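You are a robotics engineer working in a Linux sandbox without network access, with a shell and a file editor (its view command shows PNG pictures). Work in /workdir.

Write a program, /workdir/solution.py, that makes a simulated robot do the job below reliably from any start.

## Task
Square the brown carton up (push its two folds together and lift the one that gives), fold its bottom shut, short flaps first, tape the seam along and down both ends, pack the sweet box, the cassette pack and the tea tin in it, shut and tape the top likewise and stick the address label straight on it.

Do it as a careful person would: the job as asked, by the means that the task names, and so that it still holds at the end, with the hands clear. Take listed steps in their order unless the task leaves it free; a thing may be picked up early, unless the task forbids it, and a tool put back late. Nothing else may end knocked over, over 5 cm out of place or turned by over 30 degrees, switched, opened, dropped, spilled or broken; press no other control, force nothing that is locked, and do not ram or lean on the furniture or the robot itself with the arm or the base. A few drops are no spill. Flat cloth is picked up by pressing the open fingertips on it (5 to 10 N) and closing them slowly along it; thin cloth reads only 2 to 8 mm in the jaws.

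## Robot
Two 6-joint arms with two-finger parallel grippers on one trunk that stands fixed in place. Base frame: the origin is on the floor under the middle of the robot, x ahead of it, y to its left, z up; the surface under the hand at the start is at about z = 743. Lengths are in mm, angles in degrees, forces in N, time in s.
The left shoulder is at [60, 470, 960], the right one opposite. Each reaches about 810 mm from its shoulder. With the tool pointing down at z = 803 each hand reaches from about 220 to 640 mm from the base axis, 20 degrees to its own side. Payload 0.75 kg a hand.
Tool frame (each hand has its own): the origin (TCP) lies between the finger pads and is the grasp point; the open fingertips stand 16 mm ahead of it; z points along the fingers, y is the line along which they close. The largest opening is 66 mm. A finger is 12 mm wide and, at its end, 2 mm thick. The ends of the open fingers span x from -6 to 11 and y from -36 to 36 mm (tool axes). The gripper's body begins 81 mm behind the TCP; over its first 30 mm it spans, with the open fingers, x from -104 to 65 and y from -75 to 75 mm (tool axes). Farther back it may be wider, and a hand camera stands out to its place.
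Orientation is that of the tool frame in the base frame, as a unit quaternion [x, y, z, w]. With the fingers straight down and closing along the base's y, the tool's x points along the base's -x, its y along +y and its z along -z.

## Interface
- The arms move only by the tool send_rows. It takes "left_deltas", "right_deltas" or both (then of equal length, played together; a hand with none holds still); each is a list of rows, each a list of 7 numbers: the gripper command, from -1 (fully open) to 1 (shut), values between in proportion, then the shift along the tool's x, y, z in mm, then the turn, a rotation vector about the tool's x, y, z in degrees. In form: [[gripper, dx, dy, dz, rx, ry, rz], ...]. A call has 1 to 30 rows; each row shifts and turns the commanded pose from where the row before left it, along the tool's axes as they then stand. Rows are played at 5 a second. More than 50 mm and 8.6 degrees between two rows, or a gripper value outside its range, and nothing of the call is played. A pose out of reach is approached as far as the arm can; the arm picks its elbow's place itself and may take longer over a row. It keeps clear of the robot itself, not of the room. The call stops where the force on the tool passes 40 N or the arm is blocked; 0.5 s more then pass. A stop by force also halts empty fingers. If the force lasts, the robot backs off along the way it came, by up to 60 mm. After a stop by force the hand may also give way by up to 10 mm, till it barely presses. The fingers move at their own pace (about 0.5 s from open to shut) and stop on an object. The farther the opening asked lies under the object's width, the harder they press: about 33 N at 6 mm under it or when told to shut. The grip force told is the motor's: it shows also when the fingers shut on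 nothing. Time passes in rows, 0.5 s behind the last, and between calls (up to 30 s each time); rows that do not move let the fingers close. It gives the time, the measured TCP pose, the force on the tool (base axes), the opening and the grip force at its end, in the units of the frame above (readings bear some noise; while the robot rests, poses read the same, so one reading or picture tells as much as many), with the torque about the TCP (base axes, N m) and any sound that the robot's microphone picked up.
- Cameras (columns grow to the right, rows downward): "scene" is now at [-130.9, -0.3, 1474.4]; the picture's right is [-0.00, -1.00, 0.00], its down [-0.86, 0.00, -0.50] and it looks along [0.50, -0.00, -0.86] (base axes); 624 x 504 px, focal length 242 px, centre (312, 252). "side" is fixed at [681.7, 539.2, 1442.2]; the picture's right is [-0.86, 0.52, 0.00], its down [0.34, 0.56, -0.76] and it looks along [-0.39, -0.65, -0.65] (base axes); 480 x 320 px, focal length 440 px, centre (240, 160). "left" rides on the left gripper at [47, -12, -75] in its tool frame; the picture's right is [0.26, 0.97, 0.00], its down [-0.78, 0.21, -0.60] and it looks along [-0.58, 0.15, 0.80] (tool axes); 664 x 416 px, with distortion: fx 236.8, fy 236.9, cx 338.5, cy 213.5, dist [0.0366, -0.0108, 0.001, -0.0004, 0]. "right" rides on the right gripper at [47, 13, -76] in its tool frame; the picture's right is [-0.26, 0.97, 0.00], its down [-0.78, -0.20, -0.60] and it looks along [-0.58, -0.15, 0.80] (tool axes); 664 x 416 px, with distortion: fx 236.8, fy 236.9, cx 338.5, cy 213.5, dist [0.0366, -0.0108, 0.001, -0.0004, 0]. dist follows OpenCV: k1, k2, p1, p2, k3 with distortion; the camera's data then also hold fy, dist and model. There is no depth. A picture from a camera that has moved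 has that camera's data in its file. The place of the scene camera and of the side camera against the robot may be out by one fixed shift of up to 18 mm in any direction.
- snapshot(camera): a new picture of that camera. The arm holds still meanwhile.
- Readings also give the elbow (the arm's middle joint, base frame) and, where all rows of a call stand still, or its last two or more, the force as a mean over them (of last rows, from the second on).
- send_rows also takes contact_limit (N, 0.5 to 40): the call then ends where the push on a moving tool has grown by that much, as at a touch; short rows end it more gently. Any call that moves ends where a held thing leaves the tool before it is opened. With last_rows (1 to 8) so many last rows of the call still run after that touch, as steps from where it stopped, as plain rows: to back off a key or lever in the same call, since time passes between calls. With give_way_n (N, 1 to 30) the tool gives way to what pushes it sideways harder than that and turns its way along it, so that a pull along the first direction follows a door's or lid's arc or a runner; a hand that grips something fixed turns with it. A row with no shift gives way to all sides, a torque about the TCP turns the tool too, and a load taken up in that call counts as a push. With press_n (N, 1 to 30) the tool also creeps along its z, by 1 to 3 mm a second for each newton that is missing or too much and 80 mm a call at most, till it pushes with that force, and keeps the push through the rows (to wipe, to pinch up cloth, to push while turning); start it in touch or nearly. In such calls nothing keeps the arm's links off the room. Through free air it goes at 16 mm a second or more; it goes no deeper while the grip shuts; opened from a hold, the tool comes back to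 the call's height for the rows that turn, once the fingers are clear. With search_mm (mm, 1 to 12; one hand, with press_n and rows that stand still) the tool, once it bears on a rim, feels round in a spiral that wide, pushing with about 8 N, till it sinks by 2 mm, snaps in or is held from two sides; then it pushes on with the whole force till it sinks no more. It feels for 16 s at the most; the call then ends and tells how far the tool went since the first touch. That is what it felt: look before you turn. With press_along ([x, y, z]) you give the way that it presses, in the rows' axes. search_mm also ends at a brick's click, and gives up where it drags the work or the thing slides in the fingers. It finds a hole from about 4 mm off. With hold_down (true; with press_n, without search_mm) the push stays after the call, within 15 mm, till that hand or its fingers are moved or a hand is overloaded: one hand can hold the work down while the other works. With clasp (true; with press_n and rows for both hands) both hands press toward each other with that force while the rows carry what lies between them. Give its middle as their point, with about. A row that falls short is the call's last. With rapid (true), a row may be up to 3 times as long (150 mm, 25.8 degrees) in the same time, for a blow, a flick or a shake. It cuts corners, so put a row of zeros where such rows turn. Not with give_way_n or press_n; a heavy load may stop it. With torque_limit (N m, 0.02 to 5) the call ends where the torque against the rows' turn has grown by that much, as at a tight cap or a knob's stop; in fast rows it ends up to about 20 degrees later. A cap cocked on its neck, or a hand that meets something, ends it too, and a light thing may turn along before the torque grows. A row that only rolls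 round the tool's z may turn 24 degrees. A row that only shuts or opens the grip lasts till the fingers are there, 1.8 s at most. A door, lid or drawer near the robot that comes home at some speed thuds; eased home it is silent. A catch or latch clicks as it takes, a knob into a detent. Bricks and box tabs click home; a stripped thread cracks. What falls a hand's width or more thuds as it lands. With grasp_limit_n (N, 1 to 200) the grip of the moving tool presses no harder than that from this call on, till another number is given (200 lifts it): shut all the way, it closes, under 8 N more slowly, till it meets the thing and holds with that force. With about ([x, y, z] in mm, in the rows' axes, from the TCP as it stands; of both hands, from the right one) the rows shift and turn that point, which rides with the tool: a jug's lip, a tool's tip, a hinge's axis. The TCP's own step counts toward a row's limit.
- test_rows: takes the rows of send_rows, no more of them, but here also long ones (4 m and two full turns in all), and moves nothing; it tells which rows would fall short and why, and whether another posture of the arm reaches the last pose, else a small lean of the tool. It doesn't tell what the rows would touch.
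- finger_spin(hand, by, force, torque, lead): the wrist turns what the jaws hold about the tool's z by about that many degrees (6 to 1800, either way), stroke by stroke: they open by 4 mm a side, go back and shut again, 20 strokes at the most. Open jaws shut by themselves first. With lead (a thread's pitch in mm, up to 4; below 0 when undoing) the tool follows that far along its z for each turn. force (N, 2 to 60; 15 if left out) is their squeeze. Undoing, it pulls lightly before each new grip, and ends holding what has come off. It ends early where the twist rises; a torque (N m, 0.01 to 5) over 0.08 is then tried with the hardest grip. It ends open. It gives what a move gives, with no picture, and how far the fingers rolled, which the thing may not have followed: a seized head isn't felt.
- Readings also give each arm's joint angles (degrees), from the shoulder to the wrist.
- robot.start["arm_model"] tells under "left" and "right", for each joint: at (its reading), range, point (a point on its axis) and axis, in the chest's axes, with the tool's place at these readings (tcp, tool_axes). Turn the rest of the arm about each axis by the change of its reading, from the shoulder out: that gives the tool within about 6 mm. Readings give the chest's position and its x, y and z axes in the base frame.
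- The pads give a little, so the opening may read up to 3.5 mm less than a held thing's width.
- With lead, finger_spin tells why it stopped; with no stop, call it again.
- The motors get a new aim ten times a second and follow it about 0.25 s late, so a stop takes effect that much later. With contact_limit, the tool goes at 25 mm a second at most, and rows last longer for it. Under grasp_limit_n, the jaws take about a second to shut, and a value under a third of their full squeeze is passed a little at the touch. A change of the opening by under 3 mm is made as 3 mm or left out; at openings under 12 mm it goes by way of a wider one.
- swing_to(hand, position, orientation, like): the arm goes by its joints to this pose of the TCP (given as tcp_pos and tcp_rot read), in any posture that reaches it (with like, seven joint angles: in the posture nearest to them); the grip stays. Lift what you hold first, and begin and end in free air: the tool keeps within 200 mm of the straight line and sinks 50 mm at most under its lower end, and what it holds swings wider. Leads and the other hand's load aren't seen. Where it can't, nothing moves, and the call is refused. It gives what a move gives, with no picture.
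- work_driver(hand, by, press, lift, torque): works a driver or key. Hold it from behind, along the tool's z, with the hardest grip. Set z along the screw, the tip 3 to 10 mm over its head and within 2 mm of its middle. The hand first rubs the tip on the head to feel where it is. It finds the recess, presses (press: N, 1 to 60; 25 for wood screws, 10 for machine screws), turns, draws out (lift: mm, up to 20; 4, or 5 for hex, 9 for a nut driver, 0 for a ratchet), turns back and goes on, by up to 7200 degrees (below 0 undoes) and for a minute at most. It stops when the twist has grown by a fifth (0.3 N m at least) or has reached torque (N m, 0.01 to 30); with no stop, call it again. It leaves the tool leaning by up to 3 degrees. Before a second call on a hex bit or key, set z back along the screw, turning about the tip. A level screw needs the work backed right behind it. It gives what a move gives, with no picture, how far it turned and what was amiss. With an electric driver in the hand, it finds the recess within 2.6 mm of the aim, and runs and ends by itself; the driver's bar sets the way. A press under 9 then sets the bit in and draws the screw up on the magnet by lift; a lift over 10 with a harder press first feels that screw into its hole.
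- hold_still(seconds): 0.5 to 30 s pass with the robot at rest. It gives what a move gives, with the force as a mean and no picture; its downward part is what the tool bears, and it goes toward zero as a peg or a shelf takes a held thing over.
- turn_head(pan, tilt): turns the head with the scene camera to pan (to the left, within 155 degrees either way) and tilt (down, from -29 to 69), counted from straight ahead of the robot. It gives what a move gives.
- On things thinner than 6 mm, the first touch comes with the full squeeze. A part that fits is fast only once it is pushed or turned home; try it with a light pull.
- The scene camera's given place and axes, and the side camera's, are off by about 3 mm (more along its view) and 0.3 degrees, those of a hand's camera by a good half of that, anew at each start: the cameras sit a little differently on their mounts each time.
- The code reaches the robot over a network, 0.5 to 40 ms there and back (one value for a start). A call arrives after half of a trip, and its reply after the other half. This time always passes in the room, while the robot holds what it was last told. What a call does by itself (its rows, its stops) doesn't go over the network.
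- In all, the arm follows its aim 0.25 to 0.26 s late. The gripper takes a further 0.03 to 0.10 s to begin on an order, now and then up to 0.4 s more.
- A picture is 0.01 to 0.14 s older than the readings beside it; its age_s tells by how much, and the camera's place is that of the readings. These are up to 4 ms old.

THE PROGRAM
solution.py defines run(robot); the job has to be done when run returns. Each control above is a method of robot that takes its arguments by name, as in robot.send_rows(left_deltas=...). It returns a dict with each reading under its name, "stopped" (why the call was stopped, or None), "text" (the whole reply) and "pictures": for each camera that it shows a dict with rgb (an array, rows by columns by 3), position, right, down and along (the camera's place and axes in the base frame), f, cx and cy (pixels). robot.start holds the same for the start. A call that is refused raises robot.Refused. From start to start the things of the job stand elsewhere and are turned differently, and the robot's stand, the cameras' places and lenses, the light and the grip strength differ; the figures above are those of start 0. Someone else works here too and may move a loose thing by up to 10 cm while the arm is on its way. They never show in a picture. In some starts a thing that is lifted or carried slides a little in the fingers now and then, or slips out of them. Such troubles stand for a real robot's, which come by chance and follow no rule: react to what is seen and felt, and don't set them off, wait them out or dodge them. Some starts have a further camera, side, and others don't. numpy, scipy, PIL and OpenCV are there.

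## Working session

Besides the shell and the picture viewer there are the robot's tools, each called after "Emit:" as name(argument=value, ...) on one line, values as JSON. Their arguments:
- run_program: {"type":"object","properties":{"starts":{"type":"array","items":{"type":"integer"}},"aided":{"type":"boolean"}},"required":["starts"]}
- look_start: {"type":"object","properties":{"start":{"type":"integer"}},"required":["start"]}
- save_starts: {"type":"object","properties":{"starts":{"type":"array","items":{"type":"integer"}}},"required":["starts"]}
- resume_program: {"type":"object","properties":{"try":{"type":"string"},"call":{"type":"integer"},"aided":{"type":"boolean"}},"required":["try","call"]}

Start 0 reads:
t: 0.0
left_tcp_pos: [349.7, 54.5, 1015.9]
left_tcp_rot: [0.001, 1.0, 0.005, -0.005]
left_wrist_force: [0.2, -0.5, 0.0]
left_torque: [-0.02, 0.0, 0.0]
left_width: 66.1
left_grip_force: 0.0
left_joint angles: [55.1, 32.4, 0.0, 51.0, 0.2, 97.4, 55.0]
left_elbow: [181.0, 297.1, 1181.1]
right_tcp_pos: [395.6, -261.8, 996.0]
right_tcp_rot: [-0.001, 1.0, -0.004, -0.005]
right_wrist_force: [-0.3, 0.6, 0.5]
right_torque: [-0.01, 0.02, -0.01]
right_width: 66.1
right_grip_force: 0.1
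right_joint angles: [31.9, 8.3, 0.0, 91.7, -0.1, 80.8, 31.7]
right_elbow: [146.9, -416.0, 1247.9]
chest position: [-0.0, -0.1, 959.9]
chest axes: [[1.0, 0.0, 0.0], [0.0, 1.0, 0.0], [0.0, 0.0, 1.0]]
head pan, tilt: [-0.2, 59.7]
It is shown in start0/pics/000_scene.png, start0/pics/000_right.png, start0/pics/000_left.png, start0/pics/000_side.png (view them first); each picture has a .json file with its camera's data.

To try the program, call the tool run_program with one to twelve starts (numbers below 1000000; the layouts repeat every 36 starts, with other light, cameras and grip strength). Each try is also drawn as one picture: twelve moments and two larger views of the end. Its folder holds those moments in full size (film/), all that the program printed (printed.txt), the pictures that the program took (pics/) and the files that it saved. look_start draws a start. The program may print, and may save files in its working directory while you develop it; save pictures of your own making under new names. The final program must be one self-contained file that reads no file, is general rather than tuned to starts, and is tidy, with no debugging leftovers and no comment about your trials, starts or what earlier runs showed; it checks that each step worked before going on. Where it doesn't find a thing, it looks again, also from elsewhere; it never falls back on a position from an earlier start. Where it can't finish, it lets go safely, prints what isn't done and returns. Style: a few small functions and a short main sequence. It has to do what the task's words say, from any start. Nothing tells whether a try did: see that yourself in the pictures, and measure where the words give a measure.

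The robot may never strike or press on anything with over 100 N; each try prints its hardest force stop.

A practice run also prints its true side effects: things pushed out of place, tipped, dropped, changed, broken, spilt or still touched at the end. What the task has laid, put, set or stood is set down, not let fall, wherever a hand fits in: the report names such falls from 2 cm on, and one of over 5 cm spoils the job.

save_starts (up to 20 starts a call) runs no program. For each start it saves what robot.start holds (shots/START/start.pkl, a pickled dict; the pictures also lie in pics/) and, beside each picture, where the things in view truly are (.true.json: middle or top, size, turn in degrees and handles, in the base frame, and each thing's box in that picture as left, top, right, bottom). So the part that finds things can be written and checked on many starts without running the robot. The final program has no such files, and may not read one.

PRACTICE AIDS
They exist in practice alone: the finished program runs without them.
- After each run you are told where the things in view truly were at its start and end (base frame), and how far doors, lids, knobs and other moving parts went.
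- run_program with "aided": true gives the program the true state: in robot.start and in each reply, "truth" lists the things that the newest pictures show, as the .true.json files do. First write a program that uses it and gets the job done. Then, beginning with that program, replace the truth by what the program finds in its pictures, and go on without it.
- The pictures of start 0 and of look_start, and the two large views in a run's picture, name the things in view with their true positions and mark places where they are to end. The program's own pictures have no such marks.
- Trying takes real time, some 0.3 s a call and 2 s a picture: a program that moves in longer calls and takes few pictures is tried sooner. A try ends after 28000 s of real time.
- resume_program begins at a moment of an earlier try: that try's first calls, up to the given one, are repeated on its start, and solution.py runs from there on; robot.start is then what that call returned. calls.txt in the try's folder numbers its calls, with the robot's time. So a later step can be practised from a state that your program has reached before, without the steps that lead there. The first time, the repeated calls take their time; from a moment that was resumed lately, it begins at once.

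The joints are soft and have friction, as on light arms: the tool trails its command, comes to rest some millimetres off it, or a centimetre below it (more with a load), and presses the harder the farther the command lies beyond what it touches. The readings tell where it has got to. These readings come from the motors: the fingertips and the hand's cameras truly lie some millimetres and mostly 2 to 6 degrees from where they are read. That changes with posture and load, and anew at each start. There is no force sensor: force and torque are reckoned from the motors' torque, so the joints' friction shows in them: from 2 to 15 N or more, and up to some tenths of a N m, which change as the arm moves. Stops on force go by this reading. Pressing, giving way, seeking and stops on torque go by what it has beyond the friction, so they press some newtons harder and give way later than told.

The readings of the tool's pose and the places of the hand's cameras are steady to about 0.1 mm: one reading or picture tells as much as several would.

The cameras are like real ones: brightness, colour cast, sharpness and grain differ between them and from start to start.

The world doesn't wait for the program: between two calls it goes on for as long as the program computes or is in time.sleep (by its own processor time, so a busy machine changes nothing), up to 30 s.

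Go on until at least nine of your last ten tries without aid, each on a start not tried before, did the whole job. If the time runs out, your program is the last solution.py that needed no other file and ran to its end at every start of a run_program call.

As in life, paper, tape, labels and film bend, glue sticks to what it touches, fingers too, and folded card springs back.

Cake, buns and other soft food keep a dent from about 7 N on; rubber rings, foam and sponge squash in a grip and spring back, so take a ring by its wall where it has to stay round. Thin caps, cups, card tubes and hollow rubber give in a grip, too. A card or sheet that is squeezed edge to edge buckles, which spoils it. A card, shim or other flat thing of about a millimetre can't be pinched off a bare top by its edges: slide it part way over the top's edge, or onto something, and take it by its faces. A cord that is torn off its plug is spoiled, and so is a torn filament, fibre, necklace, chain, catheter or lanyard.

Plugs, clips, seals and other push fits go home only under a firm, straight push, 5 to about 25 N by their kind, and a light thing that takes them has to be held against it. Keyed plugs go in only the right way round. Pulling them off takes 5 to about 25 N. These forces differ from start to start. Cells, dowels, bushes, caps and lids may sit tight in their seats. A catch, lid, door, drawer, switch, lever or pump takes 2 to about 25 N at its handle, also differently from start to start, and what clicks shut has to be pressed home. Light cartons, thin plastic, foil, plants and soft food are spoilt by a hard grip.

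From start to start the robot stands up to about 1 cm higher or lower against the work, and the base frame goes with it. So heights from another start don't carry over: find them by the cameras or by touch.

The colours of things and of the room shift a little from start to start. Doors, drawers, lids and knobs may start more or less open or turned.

```bash
cd /workdir && ls -laR . | head -50 && cat start0/pics/*.json; nproc; free -g
```

```text
.:
total 16
drwxr-xr-x  4 agent agent 4096 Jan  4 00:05 .
drwxr-xr-x 22 root  root  4096 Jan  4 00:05 ..
drwxr-xr-x  2 agent agent 4096 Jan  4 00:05 pics
drwxr-xr-x  3 agent agent 4096 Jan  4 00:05 start0

./pics:
total 8
drwxr-xr-x 2 agent agent 4096 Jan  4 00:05 .
drwxr-xr-x 4 agent agent 4096 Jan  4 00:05 ..

./start0:
total 12
drwxr-xr-x 3 agent agent 4096 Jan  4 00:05 .
drwxr-xr-x 4 agent agent 4096 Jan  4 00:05 ..
drwxr-xr-x 2 agent agent 4096 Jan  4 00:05 pics

./start0/pics:
total 1480
drwxr-xr-x 2 agent agent   4096 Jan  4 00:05 .
drwxr-xr-x 3 agent agent   4096 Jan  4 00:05 ..
-rw-r--r-- 1 agent agent    273 Jan  1  1970 000_left.json
-rw-r--r-- 1 agent agent 394333 Jan  1  1970 000_left.png
-rw-r--r-- 1 agent agent    277 Jan  1  1970 000_right.json
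-rw-r--r-- 1 agent agent 368085 Jan  1  1970 000_right.png
-rw-r--r-- 1 agent agent    194 Jan  1  1970 000_scene.json
-rw-r--r-- 1 agent agent 455347 Jan  1  1970 000_scene.png
-rw-r--r-- 1 agent agent    194 Jan  1  1970 000_side.json
-rw-r--r-- 1 agent agent 264340 Jan  1  1970 000_side.png
{"position": [303.2, 41.7, 1092.4], "right": [-0.2551, 0.9668, 0.0133], "down": [0.7818, 0.1982, 0.5912], "along": [0.5689, 0.1613, -0.8064], "f": 236.8, "cx": 338.5, "cy": 213.5, "fy": 236.9, "dist": [0.0366, -0.0108, 0.001, -0.0004, 0], "model": "radial", "age_s": 0.021}{"position": [348.7, -249.1, 1072.6], "right": [0.2535, 0.9673, -0.0108], "down": [0.7828, -0.1985, 0.5898], "along": [0.5683, -0.1579, -0.8075], "f": 236.8, "cx": 338.5, "cy": 213.5, "fy": 236.9, "dist": [0.0366, -0.0108, 0.001, -0.0004, 0], "model": "radial", "age_s": 0.021}{"position": [-130.9, -0.3, 1474.4], "right": [-0.0037, -1.0, 0.0], "down": [-0.8633, 0.0032, -0.5047], "along": [0.5047, -0.0018, -0.8633], "f": 241.8, "cx": 312.0, "cy": 252.0, "age_s": 0.018}{"position": [681.7, 539.2, 1442.2], "right": [-0.8555, 0.5179, 0.0], "down": [0.3384, 0.559, -0.7569], "along": [-0.392, -0.6475, -0.6535], "f": 439.6, "cx": 240.0, "cy": 160.0, "age_s": 0.077}2
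               total        used        free      shared  buff/cache   available
Mem:               3           0           3           0           0           3
Swap:              0           0           0
```

View /workdir/start0/pics/000_scene.png

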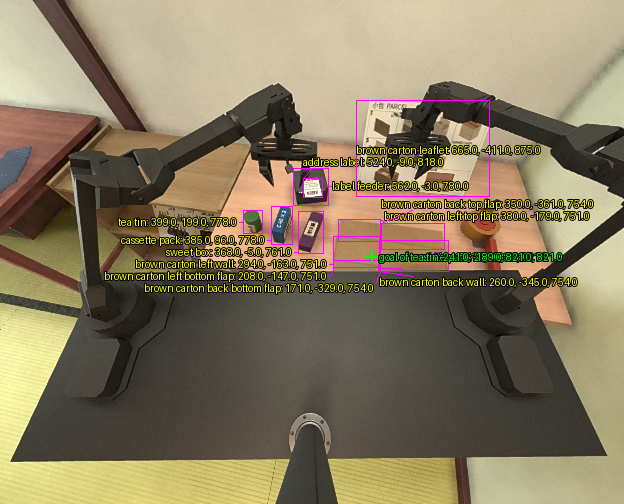

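View /workdir/start0/pics/000_right.png

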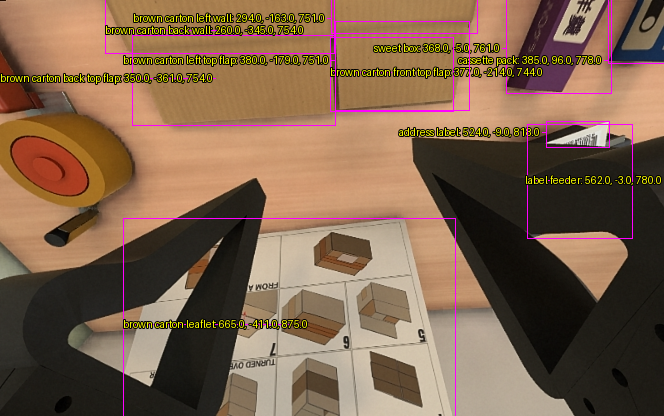

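View /workdir/start0/pics/000_left.png

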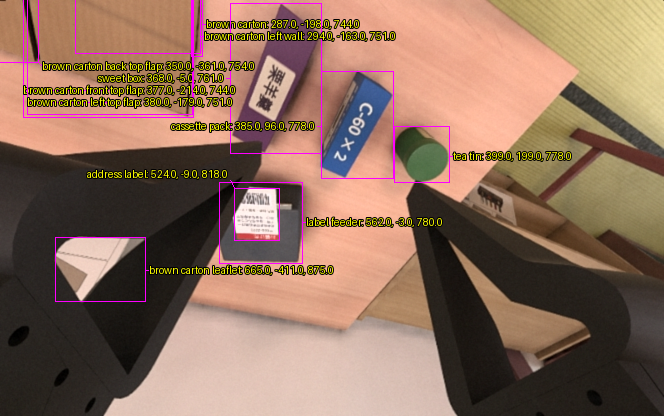

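View /workdir/start0/pics/000_side.png

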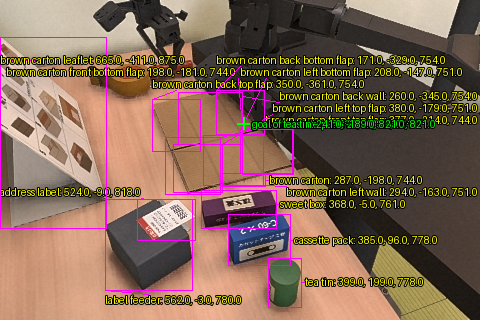

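Emit:
save_starts(starts=[0,1,2,3,4,5,6,7,8,9,10,11,12,13,14,15,16,17])

```text
shots/0: start.pkl, pics/000_scene.true.json, pics/000_right.true.json, pics/000_left.true.json, pics/000_side.true.json
shots/1: start.pkl, pics/000_scene.true.json, pics/000_right.true.json, pics/000_left.true.json, pics/000_side.true.json
shots/2: start.pkl, pics/000_scene.true.json, pics/000_right.true.json, pics/000_left.true.json, pics/000_side.true.json
shots/3: start.pkl, pics/000_scene.true.json, pics/000_right.true.json, pics/000_left.true.json, pics/000_side.true.json
shots/4: start.pkl, pics/000_scene.true.json, pics/000_right.true.json, pics/000_left.true.json, pics/000_side.true.json
shots/5: start.pkl, pics/000_scene.true.json, pics/000_right.true.json, pics/000_left.true.json, pics/000_side.true.json
shots/6: start.pkl, pics/000_scene.true.json, pics/000_right.true.json, pics/000_left.true.json, pics/000_side.true.json
shots/7: start.pkl, pics/000_scene.true.json, pics/000_right.true.json, pics/000_left.true.json, pics/000_side.true.json
shots/8: start.pkl, pics/000_scene.true.json, pics/000_right.true.json, pics/000_left.true.json, pics/000_side.true.json
shots/9: start.pkl, pics/000_scene.true.json, pics/000_right.true.json, pics/000_left.true.json, pics/000_side.true.json
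shots/10: start.pkl, pics/000_scene.true.json, pics/000_right.true.json, pics/000_left.true.json, pics/000_side.true.json
shots/11: start.pkl, pics/000_scene.true.json, pics/000_right.true.json, pics/000_left.true.json, pics/000_side.true.json
shots/12: start.pkl, pics/000_scene.true.json, pics/000_right.true.json, pics/000_left.true.json, pics/000_side.true.json
shots/13: start.pkl, pics/000_scene.true.json, pics/000_right.true.json, pics/000_left.true.json, pics/000_side.true.json
shots/14: start.pkl, pics/000_scene.true.json, pics/000_right.true.json, pics/000_left.true.json, pics/000_side.true.json
shots/15: start.pkl, pics/000_scene.true.json, pics/000_right.true.json, pics/000_left.true.json, pics/000_side.true.json
shots/16: start.pkl, pics/000_scene.true.json, pics/000_right.true.json, pics/000_left.true.json, pics/000_side.true.json
shots/17: start.pkl, pics/000_scene.true.json, pics/000_right.true.json, pics/000_left.true.json, pics/000_side.true.json
```

```bash
cd /workdir && ls -R shots/0; cat shots/0/pics/000_scene.true.json; echo; cat shots/0/pics/000_side.true.json; python3 -c "
import pickle
d=pickle.load(open('shots/0/start.pkl','rb'))
for k,v in d.items():
    if k!='pictures': print(k,':',v)
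for k,v in d['pictures'].items():
    print(k,{a:(b if a!='rgb' else b.shape) for a,b in v.items()})
"; pip list 2>/dev/null
```

```text
shots/0:
pics
start.pkl

shots/0/pics:
000_left.json
000_left.png
000_left.true.json
000_right.json
000_right.png
000_right.true.json
000_scene.json
000_scene.png
000_scene.true.json
000_side.json
000_side.png
000_side.true.json
{"time_s": 0.0, "things": [{"name": "brown carton", "centre": [287.0, -198.0, 744.0], "size": [220.0, 106.0, 4.0], "yaw": -100.0, "tilt": 0, "foot_top_z": [743.0, 746.0]}, {"name": "sweet box", "centre": [368.0, -5.0, 761.0], "size": [150.0, 44.0, 36.0], "yaw": -19.0, "tilt": 0, "foot_top_z": [743.0, 779.0], "box": [298, 211, 323, 253]}, {"name": "brown carton inside", "top": [241.0, -189.0, 821.0], "size": [208.0, 138.0], "yaw": -100.0}, {"name": "cassette pack", "centre": [385.0, 96.0, 778.0], "size": [110.0, 36.0, 70.0], "yaw": -13.0, "tilt": 0, "foot_top_z": [743.0, 813.0], "box": [271, 206, 292, 244]}, {"name": "tea tin", "centre": [399.0, 199.0, 778.0], "size": [54.0, 54.0, 70.0], "yaw": 161.0, "tilt": 0, "foot_top_z": [743.0, 813.0], "box": [243, 210, 262, 233]}, {"name": "address label", "centre": [524.0, -9.0, 818.0], "size": [60.0, 90.0, 0.0], "yaw": -82.0, "tilt": 0, "foot_top_z": [817.0, 819.0], "box": [303, 178, 322, 197]}, {"name": "brown carton front top flap", "centre": [377.0, -214.0, 744.0], "handles": [[406.0, -219.0, 744.0]], "moves": "turns", "axis": [-0.18, -0.98, 0.0], "pivot": [340.0, -207.0, 744.0], "now": 0.0, "shut_open": [90.0, 0.0]}, {"name": "brown carton left top flap", "centre": [380.0, -179.0, 751.0], "handles": [[409.0, -184.0, 751.0]], "moves": "turns", "axis": [0.18, 0.98, -0.03], "pivot": [342.0, -172.0, 751.0], "now": 0.0, "shut_open": [90.0, 0.0], "box": [338, 219, 380, 241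]}, {"name": "brown carton back top flap", "centre": [350.0, -361.0, 754.0], "handles": [[380.0, -367.0, 754.0]], "moves": "turns", "axis": [0.18, 0.98, 0.0], "pivot": [313.0, -355.0, 754.0], "now": 0.0, "shut_open": [90.0, 0.0], "box": [381, 223, 444, 249]}, {"name": "brown carton left wall", "centre": [294.0, -163.0, 751.0], "moves": "turns", "axis": [-0.98, 0.18, 0.0], "pivot": [280.0, -237.0, 752.0], "now": 2.0, "shut_open": [90.0, 0.0], "box": [333, 236, 380, 267]}, {"name": "brown carton back wall", "centre": [260.0, -345.0, 754.0], "moves": "turns", "axis": [-0.98, 0.18, 0.0], "pivot": [241.0, -453.0, 752.0], "now": 178.0, "shut_open": [90.0, 0.0], "box": [379, 240, 448, 271]}, {"name": "label feeder", "centre": [562.0, -3.0, 780.0], "size": [120.0, 118.0, 75.0], "yaw": -82.0, "tilt": 0, "foot_top_z": [743.0, 818.0], "box": [293, 168, 328, 205]}, {"name": "brown carton left bottom flap", "centre": [208.0, -147.0, 751.0], "handles": [[174.0, -166.0, 752.0]], "moves": "turns", "axis": [-0.18, -0.98, 0.03], "pivot": [245.0, -154.0, 751.0], "now": 0.0, "shut_open": [90.0, 0.0], "box": [333, 260, 378, 271]}, {"name": "brown carton front bottom flap", "centre": [198.0, -181.0, 744.0], "handles": [[175.0, -141.0, 744.0]], "moves": "turns", "axis": [0.18, 0.98, 0.0], "pivot": [235.0, -188.0, 744.0], "now": 0.0, "shut_open": [90.0, 0.0]}, {"name": "brown carton back bottom flap", "centre": [171.0, -329.0, 754.0], "handles": [[135.0, -358.0, 754.0]], "moves": "turns", "axis": [-0.18, -0.98, 0.0], "pivot": [208.0, -335.0, 754.0], "now": 0.0, "shut_open": [90.0, 0.0], "box": [380, 268, 401, 271]}, {"name": "brown carton leaflet", "centre": [665.0, -411.0, 875.0], "size": [420.0, 193.0, 265.0], "yaw": -97.0, "tilt": 0, "foot_top_z": [743.0, 1008.0], "box": [356, 100, 489, 196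]}]}
{"time_s": 0.0, "things": [{"name": "brown carton", "centre": [287.0, -198.0, 744.0], "size": [220.0, 106.0, 4.0], "yaw": -100.0, "tilt": 0, "foot_top_z": [743.0, 746.0], "box": [220, 173, 265, 186]}, {"name": "sweet box", "centre": [368.0, -5.0, 761.0], "size": [150.0, 44.0, 36.0], "yaw": -19.0, "tilt": 0, "foot_top_z": [743.0, 779.0], "box": [201, 190, 276, 228]}, {"name": "brown carton inside", "top": [241.0, -189.0, 821.0], "size": [208.0, 138.0], "yaw": -100.0}, {"name": "cassette pack", "centre": [385.0, 96.0, 778.0], "size": [110.0, 36.0, 70.0], "yaw": -13.0, "tilt": 0, "foot_top_z": [743.0, 813.0], "box": [228, 214, 290, 265]}, {"name": "tea tin", "centre": [399.0, 199.0, 778.0], "size": [54.0, 54.0, 70.0], "yaw": 161.0, "tilt": 0, "foot_top_z": [743.0, 813.0], "box": [268, 258, 301, 307]}, {"name": "address label", "centre": [524.0, -9.0, 818.0], "size": [60.0, 90.0, 0.0], "yaw": -82.0, "tilt": 0, "foot_top_z": [817.0, 819.0], "box": [137, 199, 195, 240]}, {"name": "brown carton front top flap", "centre": [377.0, -214.0, 744.0], "handles": [[406.0, -219.0, 744.0]], "moves": "turns", "axis": [-0.18, -0.98, 0.0], "pivot": [340.0, -207.0, 744.0], "now": 0.0, "shut_open": [90.0, 0.0], "box": [165, 137, 220, 194]}, {"name": "brown carton left top flap", "centre": [380.0, -179.0, 751.0], "handles": [[409.0, -184.0, 751.0]], "moves": "turns", "axis": [0.18, 0.98, -0.03], "pivot": [342.0, -172.0, 751.0], "now": 0.0, "shut_open": [90.0, 0.0], "box": [173, 144, 222, 192]}, {"name": "brown carton back top flap", "centre": [350.0, -361.0, 754.0], "handles": [[380.0, -367.0, 754.0]], "moves": "turns", "axis": [0.18, 0.98, 0.0], "pivot": [313.0, -355.0, 754.0], "now": 0.0, "shut_open": [90.0, 0.0], "box": [152, 99, 200, 151]}, {"name": "brown carton left wall", "centre":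 [294.0, -163.0, 751.0], "moves": "turns", "axis": [-0.98, 0.18, 0.0], "pivot": [280.0, -237.0, 752.0], "now": 2.0, "shut_open": [90.0, 0.0], "box": [203, 135, 263, 185]}, {"name": "brown carton back wall", "centre": [260.0, -345.0, 754.0], "moves": "turns", "axis": [-0.98, 0.18, 0.0], "pivot": [241.0, -453.0, 752.0], "now": 178.0, "shut_open": [90.0, 0.0], "box": [178, 92, 242, 144]}, {"name": "label feeder", "centre": [562.0, -3.0, 780.0], "size": [120.0, 118.0, 75.0], "yaw": -82.0, "tilt": 0, "foot_top_z": [743.0, 818.0], "box": [105, 199, 192, 290]}, {"name": "brown carton left bottom flap", "centre": [208.0, -147.0, 751.0], "handles": [[174.0, -166.0, 752.0]], "moves": "turns", "axis": [-0.18, -0.98, 0.03], "pivot": [245.0, -154.0, 751.0], "now": 0.0, "shut_open": [90.0, 0.0], "box": [240, 129, 292, 173]}, {"name": "brown carton front bottom flap", "centre": [198.0, -181.0, 744.0], "handles": [[175.0, -141.0, 744.0]], "moves": "turns", "axis": [0.18, 0.98, 0.0], "pivot": [235.0, -188.0, 744.0], "now": 0.0, "shut_open": [90.0, 0.0], "box": [242, 129, 293, 174]}, {"name": "brown carton back bottom flap", "centre": [171.0, -329.0, 754.0], "handles": [[135.0, -358.0, 754.0]], "moves": "turns", "axis": [-0.18, -0.98, 0.0], "pivot": [208.0, -335.0, 754.0], "now": 0.0, "shut_open": [90.0, 0.0], "box": [216, 90, 264, 134]}, {"name": "brown carton leaflet", "centre": [665.0, -411.0, 875.0], "size": [420.0, 193.0, 265.0], "yaw": -97.0, "tilt": 0, "foot_top_z": [743.0, 1008.0], "box": [0, 37, 106, 228]}]}stopped : None
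text : t: 0.0
left_tcp_pos: [349.7, 54.5, 1015.9]
left_tcp_rot: [0.001, 1.0, 0.005, -0.005]
left_wrist_force: [0.2, -0.5, 0.0]
left_torque: [-0.02, 0.0, 0.0]
left_width: 66.1
left_grip_force: 0.0
left_joint angles: [55.1, 32.4, 0.0, 51.0, 0.2, 97.4, 55.0]
left_elbow: [181.0, 297.1, 1181.1]
right_tcp_pos: [395.6, -261.8, 996.0]
right_tcp_rot: [-0.001, 1.0, -0.004, -0.005]
right_wrist_force: [-0.3, 0.6, 0.5]
right_torque: [-0.01, 0.02, -0.01]
right_width: 66.1
right_grip_force: 0.1
right_joint angles: [31.9, 8.3, 0.0, 91.7, -0.1, 80.8, 31.7]
right_elbow: [146.9, -416.0, 1247.9]
chest position: [-0.0, -0.1, 959.9]
chest axes: [[1.0, 0.0, 0.0], [0.0, 1.0, 0.0], [0.0, 0.0, 1.0]]
head pan, tilt: [-0.2, 59.7]
t : 0.0
left_tcp_pos : [349.7, 54.5, 1015.9]
left_tcp_rot : [0.001, 1.0, 0.005, -0.005]
left_wrist_force : [0.2, -0.5, 0.0]
left_torque : [-0.02, 0.0, 0.0]
left_width : 66.1
left_grip_force : 0.0
left_joint angles : [55.1, 32.4, 0.0, 51.0, 0.2, 97.4, 55.0]
left_elbow : [181.0, 297.1, 1181.1]
right_tcp_pos : [395.6, -261.8, 996.0]
right_tcp_rot : [-0.001, 1.0, -0.004, -0.005]
right_wrist_force : [-0.3, 0.6, 0.5]
right_torque : [-0.01, 0.02, -0.01]
right_width : 66.1
right_grip_force : 0.1
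right_joint angles : [31.9, 8.3, 0.0, 91.7, -0.1, 80.8, 31.7]
right_elbow : [146.9, -416.0, 1247.9]
chest position : [-0.0, -0.1, 959.9]
chest axes : [[1.0, 0.0, 0.0], [0.0, 1.0, 0.0], [0.0, 0.0, 1.0]]
head pan, tilt : [-0.2, 59.7]
arm_model : {'left': {'at': [55.07, 32.45, 0.01, 50.99, 0.18, 97.39, 54.96], 'range': [[-175.0, 175.0], [-104.0, 70.0], [0.0, 0.0], [2.0, 178.0], [-175.0, 175.0], [-105.0, 126.0], [-175.0, 175.0]], 'point': [[60.0, 470.0, -48.0], [60.0, 470.0, 0.0], [60.0, 470.0, 0.0], [180.9, 296.8, 221.2], [294.7, 133.9, 244.1], [351.6, 52.5, 255.5], [350.4, 53.5, 150.8]], 'axis': [[0.0, 0.0, -1.0], [0.8199, 0.5726, 0.0], [0.0, 0.0, 0.0], [0.8199, 0.5726, 0.0], [-0.5688, 0.8145, -0.1142], [0.8201, 0.5723, -0.0032], [0.0109, -0.01, 0.9999]], 'slides': [False, False, False, False, False, False, False], 'tcp': [349.5, 54.5, 55.8], 'tool_axes': [[-0.9999, 0.0014, 0.0101], [0.0015, 0.9999, 0.01], [-0.0101, 0.01, -0.9999]]}, 'right': {'at': [31.87, 8.34, 0.0, 91.73, -0.11, 80.8, 31.75], 'range': [[-175.0, 175.0], [-104.0, 70.0], [0.0, 0.0], [2.0, 178.0], [-175.0, 175.0], [-105.0, 126.0], [-175.0, 175.0]], 'point': [[60.0, -470.0, -48.1], [60.0, -470.0, 0.0], [60.0, -470.0, 0.0], [147.0, -415.9, 288.2], [314.2, -312.0, 253.2], [397.8, -260.0, 235.8], [396.6, -261.0, 131.0]], 'axis': [[0.0, 0.0, 1.0], [-0.528, 0.8493, 0.0], [0.0, 0.0, 0.0], [-0.528, 0.8493, 0.0], [0.8362, 0.5199, -0.1748], [-0.5283, 0.8491, -0.0019], [-0.0119, -0.0096, -0.9999]], 'slides': [False, False, False, False, False, False, False], 'tcp': [395.5, -261.9, 36.0], 'tool_axes': [[-0.9999, -0.0016, 0.0111], [-0.0017, 1.0, -0.0096], [-0.0111, -0.0096, -0.9999]]}}
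scene {'position': array([-1.3090e+02, -3.0000e-01,  1.4744e+03]), 'right': array([-0.0037, -1.    ,  0.    ]), 'down': array([-0.8633,  0.0032, -0.5047]), 'along': array([ 0.5047, -0.0018, -0.8633]), 'f': 241.8, 'cx': 312.0, 'cy': 252.0, 'age_s': 0.018, 'rgb': (504, 624, 3)}
right {'position': array([ 348.7, -249.1, 1072.6]), 'right': array([ 0.2535,  0.9673, -0.0108]), 'down': array([ 0.7828, -0.1985,  0.5898]), 'along': array([ 0.5683, -0.1579, -0.8075]), 'f': 236.8, 'cx': 338.5, 'cy': 213.5, 'fy': 236.9, 'dist': array([ 0.0366, -0.0108,  0.001 , -0.0004,  0.    ]), 'model': 'radial', 'age_s': 0.021, 'rgb': (416, 664, 3)}
left {'position': array([ 303.2,   41.7, 1092.4]), 'right': array([-0.2551,  0.9668,  0.0133]), 'down': array([0.7818, 0.1982, 0.5912]), 'along': array([ 0.5689,  0.1613, -0.8064]), 'f': 236.8, 'cx': 338.5, 'cy': 213.5, 'fy': 236.9, 'dist': array([ 0.0366, -0.0108,  0.001 , -0.0004,  0.    ]), 'model': 'radial', 'age_s': 0.021, 'rgb': (416, 664, 3)}
side {'position': array([ 681.7,  539.2, 1442.2]), 'right': array([-0.8555,  0.5179,  0.    ]), 'down': array([ 0.3384,  0.559 , -0.7569]), 'along': array([-0.392 , -0.6475, -0.6535]), 'f': 439.6, 'cx': 240.0, 'cy': 160.0, 'age_s': 0.077, 'rgb': (320, 480, 3)}
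```

Emit:
save_starts(starts=[18,19,20,21,22,23,24,25,26,27,28,29,30,31,32,33,34,35])

```text
shots/18: start.pkl, pics/000_scene.true.json, pics/000_right.true.json, pics/000_left.true.json, pics/000_side.true.json
shots/19: start.pkl, pics/000_scene.true.json, pics/000_right.true.json, pics/000_left.true.json, pics/000_side.true.json
shots/20: start.pkl, pics/000_scene.true.json, pics/000_right.true.json, pics/000_left.true.json, pics/000_side.true.json
shots/21: start.pkl, pics/000_scene.true.json, pics/000_right.true.json, pics/000_left.true.json, pics/000_side.true.json
shots/22: start.pkl, pics/000_scene.true.json, pics/000_right.true.json, pics/000_left.true.json, pics/000_side.true.json
shots/23: start.pkl, pics/000_scene.true.json, pics/000_right.true.json, pics/000_left.true.json, pics/000_side.true.json
shots/24: start.pkl, pics/000_scene.true.json, pics/000_right.true.json, pics/000_left.true.json, pics/000_side.true.json
shots/25: start.pkl, pics/000_scene.true.json, pics/000_right.true.json, pics/000_left.true.json, pics/000_side.true.json
shots/26: start.pkl, pics/000_scene.true.json, pics/000_right.true.json, pics/000_left.true.json, pics/000_side.true.json
shots/27: start.pkl, pics/000_scene.true.json, pics/000_right.true.json, pics/000_left.true.json, pics/000_side.true.json
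shots/28: start.pkl, pics/000_scene.true.json, pics/000_right.true.json, pics/000_left.true.json, pics/000_side.true.json
shots/29: start.pkl, pics/000_scene.true.json, pics/000_right.true.json, pics/000_left.true.json, pics/000_side.true.json
shots/30: start.pkl, pics/000_scene.true.json, pics/000_right.true.json, pics/000_left.true.json, pics/000_side.true.json
shots/31: start.pkl, pics/000_scene.true.json, pics/000_right.true.json, pics/000_left.true.json, pics/000_side.true.json
shots/32: start.pkl, pics/000_scene.true.json, pics/000_right.true.json, pics/000_left.true.json, pics/000_side.true.json
shots/33: start.pkl, pics/000_scene.true.json, pics/000_right.true.json, pics/000_left.true.json, pics/000_side.true.json
shots/34: start.pkl, pics/000_scene.true.json, pics/000_right.true.json, pics/000_left.true.json, pics/000_side.true.json
shots/35: start.pkl, pics/000_scene.true.json, pics/000_right.true.json, pics/000_left.true.json, pics/000_side.true.json
```

```bash
cd /workdir && python3 -c "
import json,glob,pickle
import numpy as np
for s in range(36):
    T={}
    for f in glob.glob(f'shots/{s}/pics/*.true.json'):
        for t in json.load(open(f))['things']: T[t['name']]=t
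    d=pickle.load(open(f'shots/{s}/start.pkl','rb'))
    print(s, list(d['pictures'].keys()), d['left_tcp_pos'], d['right_tcp_pos'])
    for n,t in T.items():
        if 'flap' in n or 'wall' in n: continue
        print('    ',n,t.get('centre',t.get('top')),t.get('size'),t.get('yaw'),t.get('foot_top_z'))
" > /tmp/all.txt; head -120 /tmp/all.txt; python3 --version; python3 -c "import mujoco" ; python3 -c "import matplotlib"; python3 -c "import cv2,scipy,numpy;print(cv2.__version__,scipy.__version__,numpy.__version__)"
```

```text
0 ['scene', 'right', 'left', 'side'] [349.7, 54.5, 1015.9] [395.6, -261.8, 996.0]
     brown carton [287.0, -198.0, 744.0] [220.0, 106.0, 4.0] -100.0 [743.0, 746.0]
     sweet box [368.0, -5.0, 761.0] [150.0, 44.0, 36.0] -19.0 [743.0, 779.0]
     brown carton inside [241.0, -189.0, 821.0] [208.0, 138.0] -100.0 None
     cassette pack [385.0, 96.0, 778.0] [110.0, 36.0, 70.0] -13.0 [743.0, 813.0]
     tea tin [399.0, 199.0, 778.0] [54.0, 54.0, 70.0] 161.0 [743.0, 813.0]
     address label [524.0, -9.0, 818.0] [60.0, 90.0, 0.0] -82.0 [817.0, 819.0]
     label feeder [562.0, -3.0, 780.0] [120.0, 118.0, 75.0] -82.0 [743.0, 818.0]
     brown carton leaflet [665.0, -411.0, 875.0] [420.0, 193.0, 265.0] -97.0 [743.0, 1008.0]
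1 ['scene', 'right', 'left', 'side'] [276.0, 90.4, 1083.7] [265.1, -118.5, 1067.6]
     brown carton [377.0, -143.0, 743.0] [220.0, 106.0, 4.0] -61.0 [741.0, 745.0]
     sweet box [377.0, 64.0, 759.0] [150.0, 44.0, 36.0] -1.0 [741.0, 777.0]
     brown carton inside [336.0, -165.0, 820.0] [208.0, 138.0] -61.0 None
     cassette pack [258.0, 194.0, 776.0] [110.0, 36.0, 70.0] -95.0 [741.0, 811.0]
     tea tin [364.0, 241.0, 776.0] [54.0, 54.0, 70.0] -156.0 [741.0, 811.0]
     address label [569.0, 120.0, 816.0] [60.0, 90.0, 0.0] -46.0 [816.0, 817.0]
     label feeder [596.0, 146.0, 779.0] [120.0, 118.0, 75.0] -46.0 [741.0, 816.0]
2 ['scene', 'right', 'left', 'side'] [321.2, 150.8, 1032.9] [329.7, -129.4, 1019.9]
     brown carton [364.0, -140.0, 750.0] [220.0, 106.0, 4.0] -97.0 [748.0, 752.0]
     sweet box [420.0, 98.0, 766.0] [150.0, 44.0, 36.0] -176.0 [748.0, 784.0]
     brown carton inside [317.0, -134.0, 827.0] [208.0, 138.0] -97.0 None
     cassette pack [440.0, 243.0, 783.0] [110.0, 36.0, 70.0] 135.0 [748.0, 818.0]
     tea tin [568.0, 80.0, 783.0] [54.0, 54.0, 70.0] 169.0 [748.0, 818.0]
     address label [572.0, 196.0, 823.0] [60.0, 90.0, 0.0] -77.0 [823.0, 824.0]
     label feeder [609.0, 204.0, 786.0] [120.0, 118.0, 75.0] -77.0 [748.0, 823.0]
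     brown carton leaflet [739.0, -161.0, 881.0] [420.0, 193.0, 265.0] -107.0 [748.0, 1014.0]
3 ['scene', 'right', 'left', 'side'] [352.4, 33.9, 965.7] [327.8, -260.9, 1087.8]
     brown carton [474.0, -254.0, 742.0] [220.0, 106.0, 4.0] -84.0 [740.0, 744.0]
     sweet box [475.0, 122.0, 758.0] [150.0, 44.0, 36.0] 168.0 [740.0, 776.0]
     brown carton inside [427.0, -259.0, 819.0] [208.0, 138.0] -84.0 None
     cassette pack [375.0, 34.0, 775.0] [110.0, 36.0, 70.0] -7.0 [740.0, 810.0]
     tea tin [309.0, -66.0, 775.0] [54.0, 54.0, 70.0] 129.0 [740.0, 810.0]
     address label [525.0, -34.0, 815.0] [60.0, 90.0, 0.0] -77.0 [814.0, 816.0]
     label feeder [562.0, -26.0, 778.0] [120.0, 118.0, 75.0] -77.0 [740.0, 815.0]
4 ['scene', 'right', 'left', 'side'] [352.7, 28.3, 972.3] [392.8, -290.7, 1027.9]
     brown carton [428.0, -281.0, 748.0] [220.0, 106.0, 4.0] -89.0 [746.0, 750.0]
     sweet box [436.0, -117.0, 764.0] [150.0, 44.0, 36.0] -12.0 [746.0, 782.0]
     brown carton inside [381.0, -281.0, 825.0] [208.0, 138.0] -89.0 None
     cassette pack [489.0, 169.0, 781.0] [110.0, 36.0, 70.0] 93.0 [746.0, 816.0]
     tea tin [345.0, 106.0, 781.0] [54.0, 54.0, 70.0] -19.0 [746.0, 816.0]
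     address label [548.0, -34.0, 821.0] [60.0, 90.0, 0.0] -89.0 [820.0, 822.0]
     label feeder [586.0, -34.0, 784.0] [120.0, 118.0, 75.0] -89.0 [746.0, 821.0]
5 ['scene', 'right', 'left', 'side'] [311.8, 168.1, 1050.3] [337.1, -108.4, 997.6]
     brown carton [451.0, -71.0, 735.0] [220.0, 106.0, 4.0] -57.0 [733.0, 737.0]
     sweet box [362.0, 150.0, 751.0] [150.0, 44.0, 36.0] -19.0 [733.0, 769.0]
     brown carton inside [411.0, -97.0, 812.0] [208.0, 138.0] -57.0 None
     cassette pack [386.0, 256.0, 768.0] [110.0, 36.0, 70.0] -171.0 [733.0, 803.0]
     tea tin [499.0, 345.0, 768.0] [54.0, 54.0, 70.0] 88.0 [733.0, 803.0]
     address label [578.0, 166.0, 808.0] [60.0, 90.0, 0.0] -72.0 [807.0, 809.0]
     label feeder [614.0, 178.0, 771.0] [120.0, 118.0, 75.0] -72.0 [733.0, 808.0]
     red tape gun [495.0, -461.0, 762.0] [307.0, 125.0, 58.0] 36.0 [733.0, 791.0]
6 ['scene', 'right', 'left', 'side'] [327.6, 134.5, 992.7] [331.8, -123.7, 1043.1]
     brown carton [472.0, -102.0, 735.0] [220.0, 106.0, 4.0] -114.0 [733.0, 736.0]
     sweet box [343.0, 151.0, 751.0] [150.0, 44.0, 36.0] 77.0 [733.0, 769.0]
     brown carton inside [429.0, -83.0, 811.0] [208.0, 138.0] -114.0 None
     cassette pack [528.0, 166.0, 768.0] [110.0, 36.0, 70.0] 12.0 [733.0, 803.0]
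     tea tin [500.0, 90.0, 768.0] [54.0, 54.0, 70.0] -102.0 [733.0, 803.0]
     address label [621.0, 80.0, 808.0] [60.0, 90.0, 0.0] -94.0 [807.0, 809.0]
     label feeder [659.0, 77.0, 770.0] [120.0, 118.0, 75.0] -94.0 [733.0, 808.0]
7 ['scene', 'right', 'left', 'side'] [375.5, 185.1, 1013.3] [390.5, -148.4, 965.7]
     brown carton [487.0, -89.0, 740.0] [220.0, 106.0, 4.0] -90.0 [739.0, 742.0]
     sweet box [449.0, 106.0, 757.0] [150.0, 44.0, 36.0] -6.0 [739.0, 775.0]
     brown carton inside [440.0, -89.0, 817.0] [208.0, 138.0] -90.0 None
     cassette pack [425.0, 245.0, 774.0] [110.0, 36.0, 70.0] 27.0 [739.0, 809.0]
     tea tin [538.0, 209.0, 774.0] [54.0, 54.0, 70.0] 133.0 [739.0, 809.0]
     address label [652.0, 129.0, 814.0] [60.0, 90.0, 0.0] -65.0 [813.0, 815.0]
     red tape gun [465.0, -440.0, 768.0] [307.0, 125.0, 58.0] 6.0 [739.0, 797.0]
     label feeder [687.0, 145.0, 776.0] [120.0, 118.0, 75.0] -65.0 [739.0, 814.0]
8 ['scene', 'right', 'left', 'side'] [345.4, 77.3, 1035.5] [351.3, -227.5, 1075.1]
     brown carton [382.0, -237.0, 733.0] [220.0, 106.0, 4.0] -111.0 [731.0, 735.0]
     sweet box [455.0, 0.0, 749.0] [150.0, 44.0, 36.0] -62.0 [731.0, 767.0]
     brown carton inside [338.0, -220.0, 810.0] [208.0, 138.0] -111.0 None
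     cassette pack [407.0, 166.0, 766.0] [110.0, 36.0, 70.0] -173.0 [731.0, 801.0]
     tea tin [517.0, 172.0, 766.0] [54.0, 54.0, 70.0] 15.0 [731.0, 801.0]
     address label [610.0, -29.0, 806.0] [60.0, 90.0, 0.0] -79.0 [805.0, 807.0]
     label feeder [647.0, -22.0, 769.0] [120.0, 118.0, 75.0] -79.0 [731.0, 806.0]
9 ['scene', 'right', 'left', 'side'] [288.7, -17.8, 972.7] [352.1, -353.1, 1040.6]
     brown carton [302.0, -318.0, 749.0] [220.0, 106.0, 4.0] -73.0 [747.0, 750.0]
     sweet box [380.0, -128.0, 765.0] [150.0, 44.0, 36.0] -10.0 [747.0, 783.0]
     brown carton inside [257.0, -332.0, 825.0] [208.0, 138.0] -73.0 None
     cassette pack [360.0, 113.0, 782.0] [110.0, 36.0, 70.0] 176.0 [747.0, 817.0]
     tea tin [334.0, -1.0, 782.0] [54.0, 54.0, 70.0] 135.0 [747.0, 817.0]
     address label [485.0, -13.0, 822.0] [60.0, 90.0, 0.0] -96.0 [821.0, 823.0]
     label feeder [523.0, -17.0, 784.0] [120.0, 118.0, 75.0] -96.0 [747.0, 822.0]
     brown carton leaflet [631.0, -397.0, 880.0] [420.0, 193.0, 265.0] -105.0 [747.0, 1012.0]
10 ['scene', 'right', 'left', 'side'] [342.0, 93.1, 1003.8] [324.3, -142.0, 1032.2]
     brown carton [699.0, -188.0, 751.0] [220.0, 106.0, 4.0] -24.0 [749.0, 753.0]
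     sweet box [540.0, 38.0, 767.0] [150.0, 44.0, 36.0] 63.0 [749.0, 785.0]
     brown carton inside [680.0, -231.0, 828.0] [208.0, 138.0] -24.0 None
     cassette pack [439.0, 208.0, 784.0] [110.0, 36.0, 70.0] 154.0 [749.0, 819.0]
     tea tin [412.0, 127.0, 784.0] [54.0, 54.0, 70.0] 121.0 [749.0, 819.0]
     address label [656.0, 153.0, 824.0] [60.0, 90.0, 0.0] -27.0 [823.0, 825.0]
     label feeder [674.0, 187.0, 787.0] [120.0, 118.0, 75.0] -27.0 [749.0, 824.0]
11 ['scene', 'right', 'left', 'side'] [388.6, 393.0, 1005.1] [289.5, -27.8, 1052.6]
     brown carton [380.0, 9.0, 745.0] [220.0, 106.0, 4.0] -91.0 [743.0, 746.0]
     sweet box [442.0, 231.0, 761.0] [150.0, 44.0, 36.0] -141.0 [743.0, 779.0]
     brown carton inside [333.0, 9.0, 821.0] [208.0, 138.0] -91.0 None
     cassette pack [306.0, 297.0, 778.0] [110.0, 36.0, 70.0] -71.0 [743.0, 813.0]
     tea tin [585.0, 190.0, 778.0] [54.0, 54.0, 70.0] 13.0 [743.0, 813.0]
     address label [552.0, 307.0, 818.0] [60.0, 90.0, 0.0] -89.0 [817.0, 819.0]
     label feeder [590.0, 308.0, 780.0] [120.0, 118.0, 75.0] -89.0 [743.0, 818.0]
12 ['scene', 'right', 'left', 'side'] [344.5, 81.7, 1027.3] [363.3, -208.2, 1025.2]
     brown carton [492.0, -234.0, 738.0] [220.0, 106.0, 4.0] -96.0 [736.0, 740.0]
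     sweet box [455.0, 33.0, 754.0] [150.0, 44.0, 36.0] 91.0 [736.0, 772.0]
     brown carton inside [445.0, -229.0, 815.0] [208.0, 138.0] -96.0 None
     cassette pack [317.0, 76.0, 771.0] [110.0, 36.0, 70.0] 38.0 [736.0, 806.0]
     tea tin [453.0, 212.0, 771.0] [54.0, 54.0, 70.0] 169.0 [736.0, 806.0]
     address label [543.0, 39.0, 811.0] [60.0, 90.0, 0.0] -96.0 [810.0, 812.0]
     label feeder [581.0, 34.0, 774.0] [120.0, 118.0, 75.0] -96.0 [736.0, 811.0]
     brown carton leaflet [745.0, -317.0, 869.0] [420.0, 193.0, 265.0] -97.0 [736.0, 1001.0]
13 ['scene', 'right', 'left', 'side'] [345.4, 79.2, 1016.2] [411.2, -296.9, 1002.0]
     brown carton [331.0, -193.0, 746.0] [220.0, 106.0, 4.0] -107.0 [744.0, 747.0]
     sweet box [366.0, -6.0, 762.0] [150.0, 44.0, 36.0] 13.0 [744.0, 780.0]
     brown carton inside [286.0, -180.0, 822.0] [208.0, 138.0] -107.0 None
     cassette pack [339.0, 135.0, 779.0] [110.0, 36.0, 70.0] 70.0 [744.0, 814.0]
     tea tin [427.0, 115.0, 779.0] [54.0, 54.0, 70.0] 69.0 [744.0, 814.0]
     address label [567.0, 66.0, 819.0] [60.0, 90.0, 0.0] -102.0 [818.0, 820.0]
     red tape gun [372.0, -541.0, 773.0] [307.0, 125.0, 58.0] 4.0 [744.0, 802.0]
     label feeder [604.0, 58.0, 781.0] [120.0, 118.0, 75.0] -102.0 [744.0, 819.0]
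14 ['scene', 'right', 'left', 'side'] [353.4, 24.4, 984.2] [337.0, -288.8, 1028.8]
Python 3.13.15
4.12.0 1.16.1 2.3.5Traceback (most recent call last):
  File "<string>", line 1, in <module>
    import matplotlib
ModuleNotFoundError: No module named 'matplotlib'
```

```bash
cd /workdir && mkdir -p v && python3 -c "
from PIL import Image
import numpy as np
W=Image.new('RGB',(4*480,6*260))
for s in range(24):
    im=Image.open(f'shots/{s}/pics/000_scene.png').crop((72,70,552,330))
    W.paste(im,((s%4)*480,(s//4)*260))
W.save('v/m.png')
im=Image.open('shots/0/pics/000_scene.png').crop((200,80,560,320)).resize((1440,960),Image.LANCZOS);im.save('v/s0.png')
"
```

```text
(no output)
```

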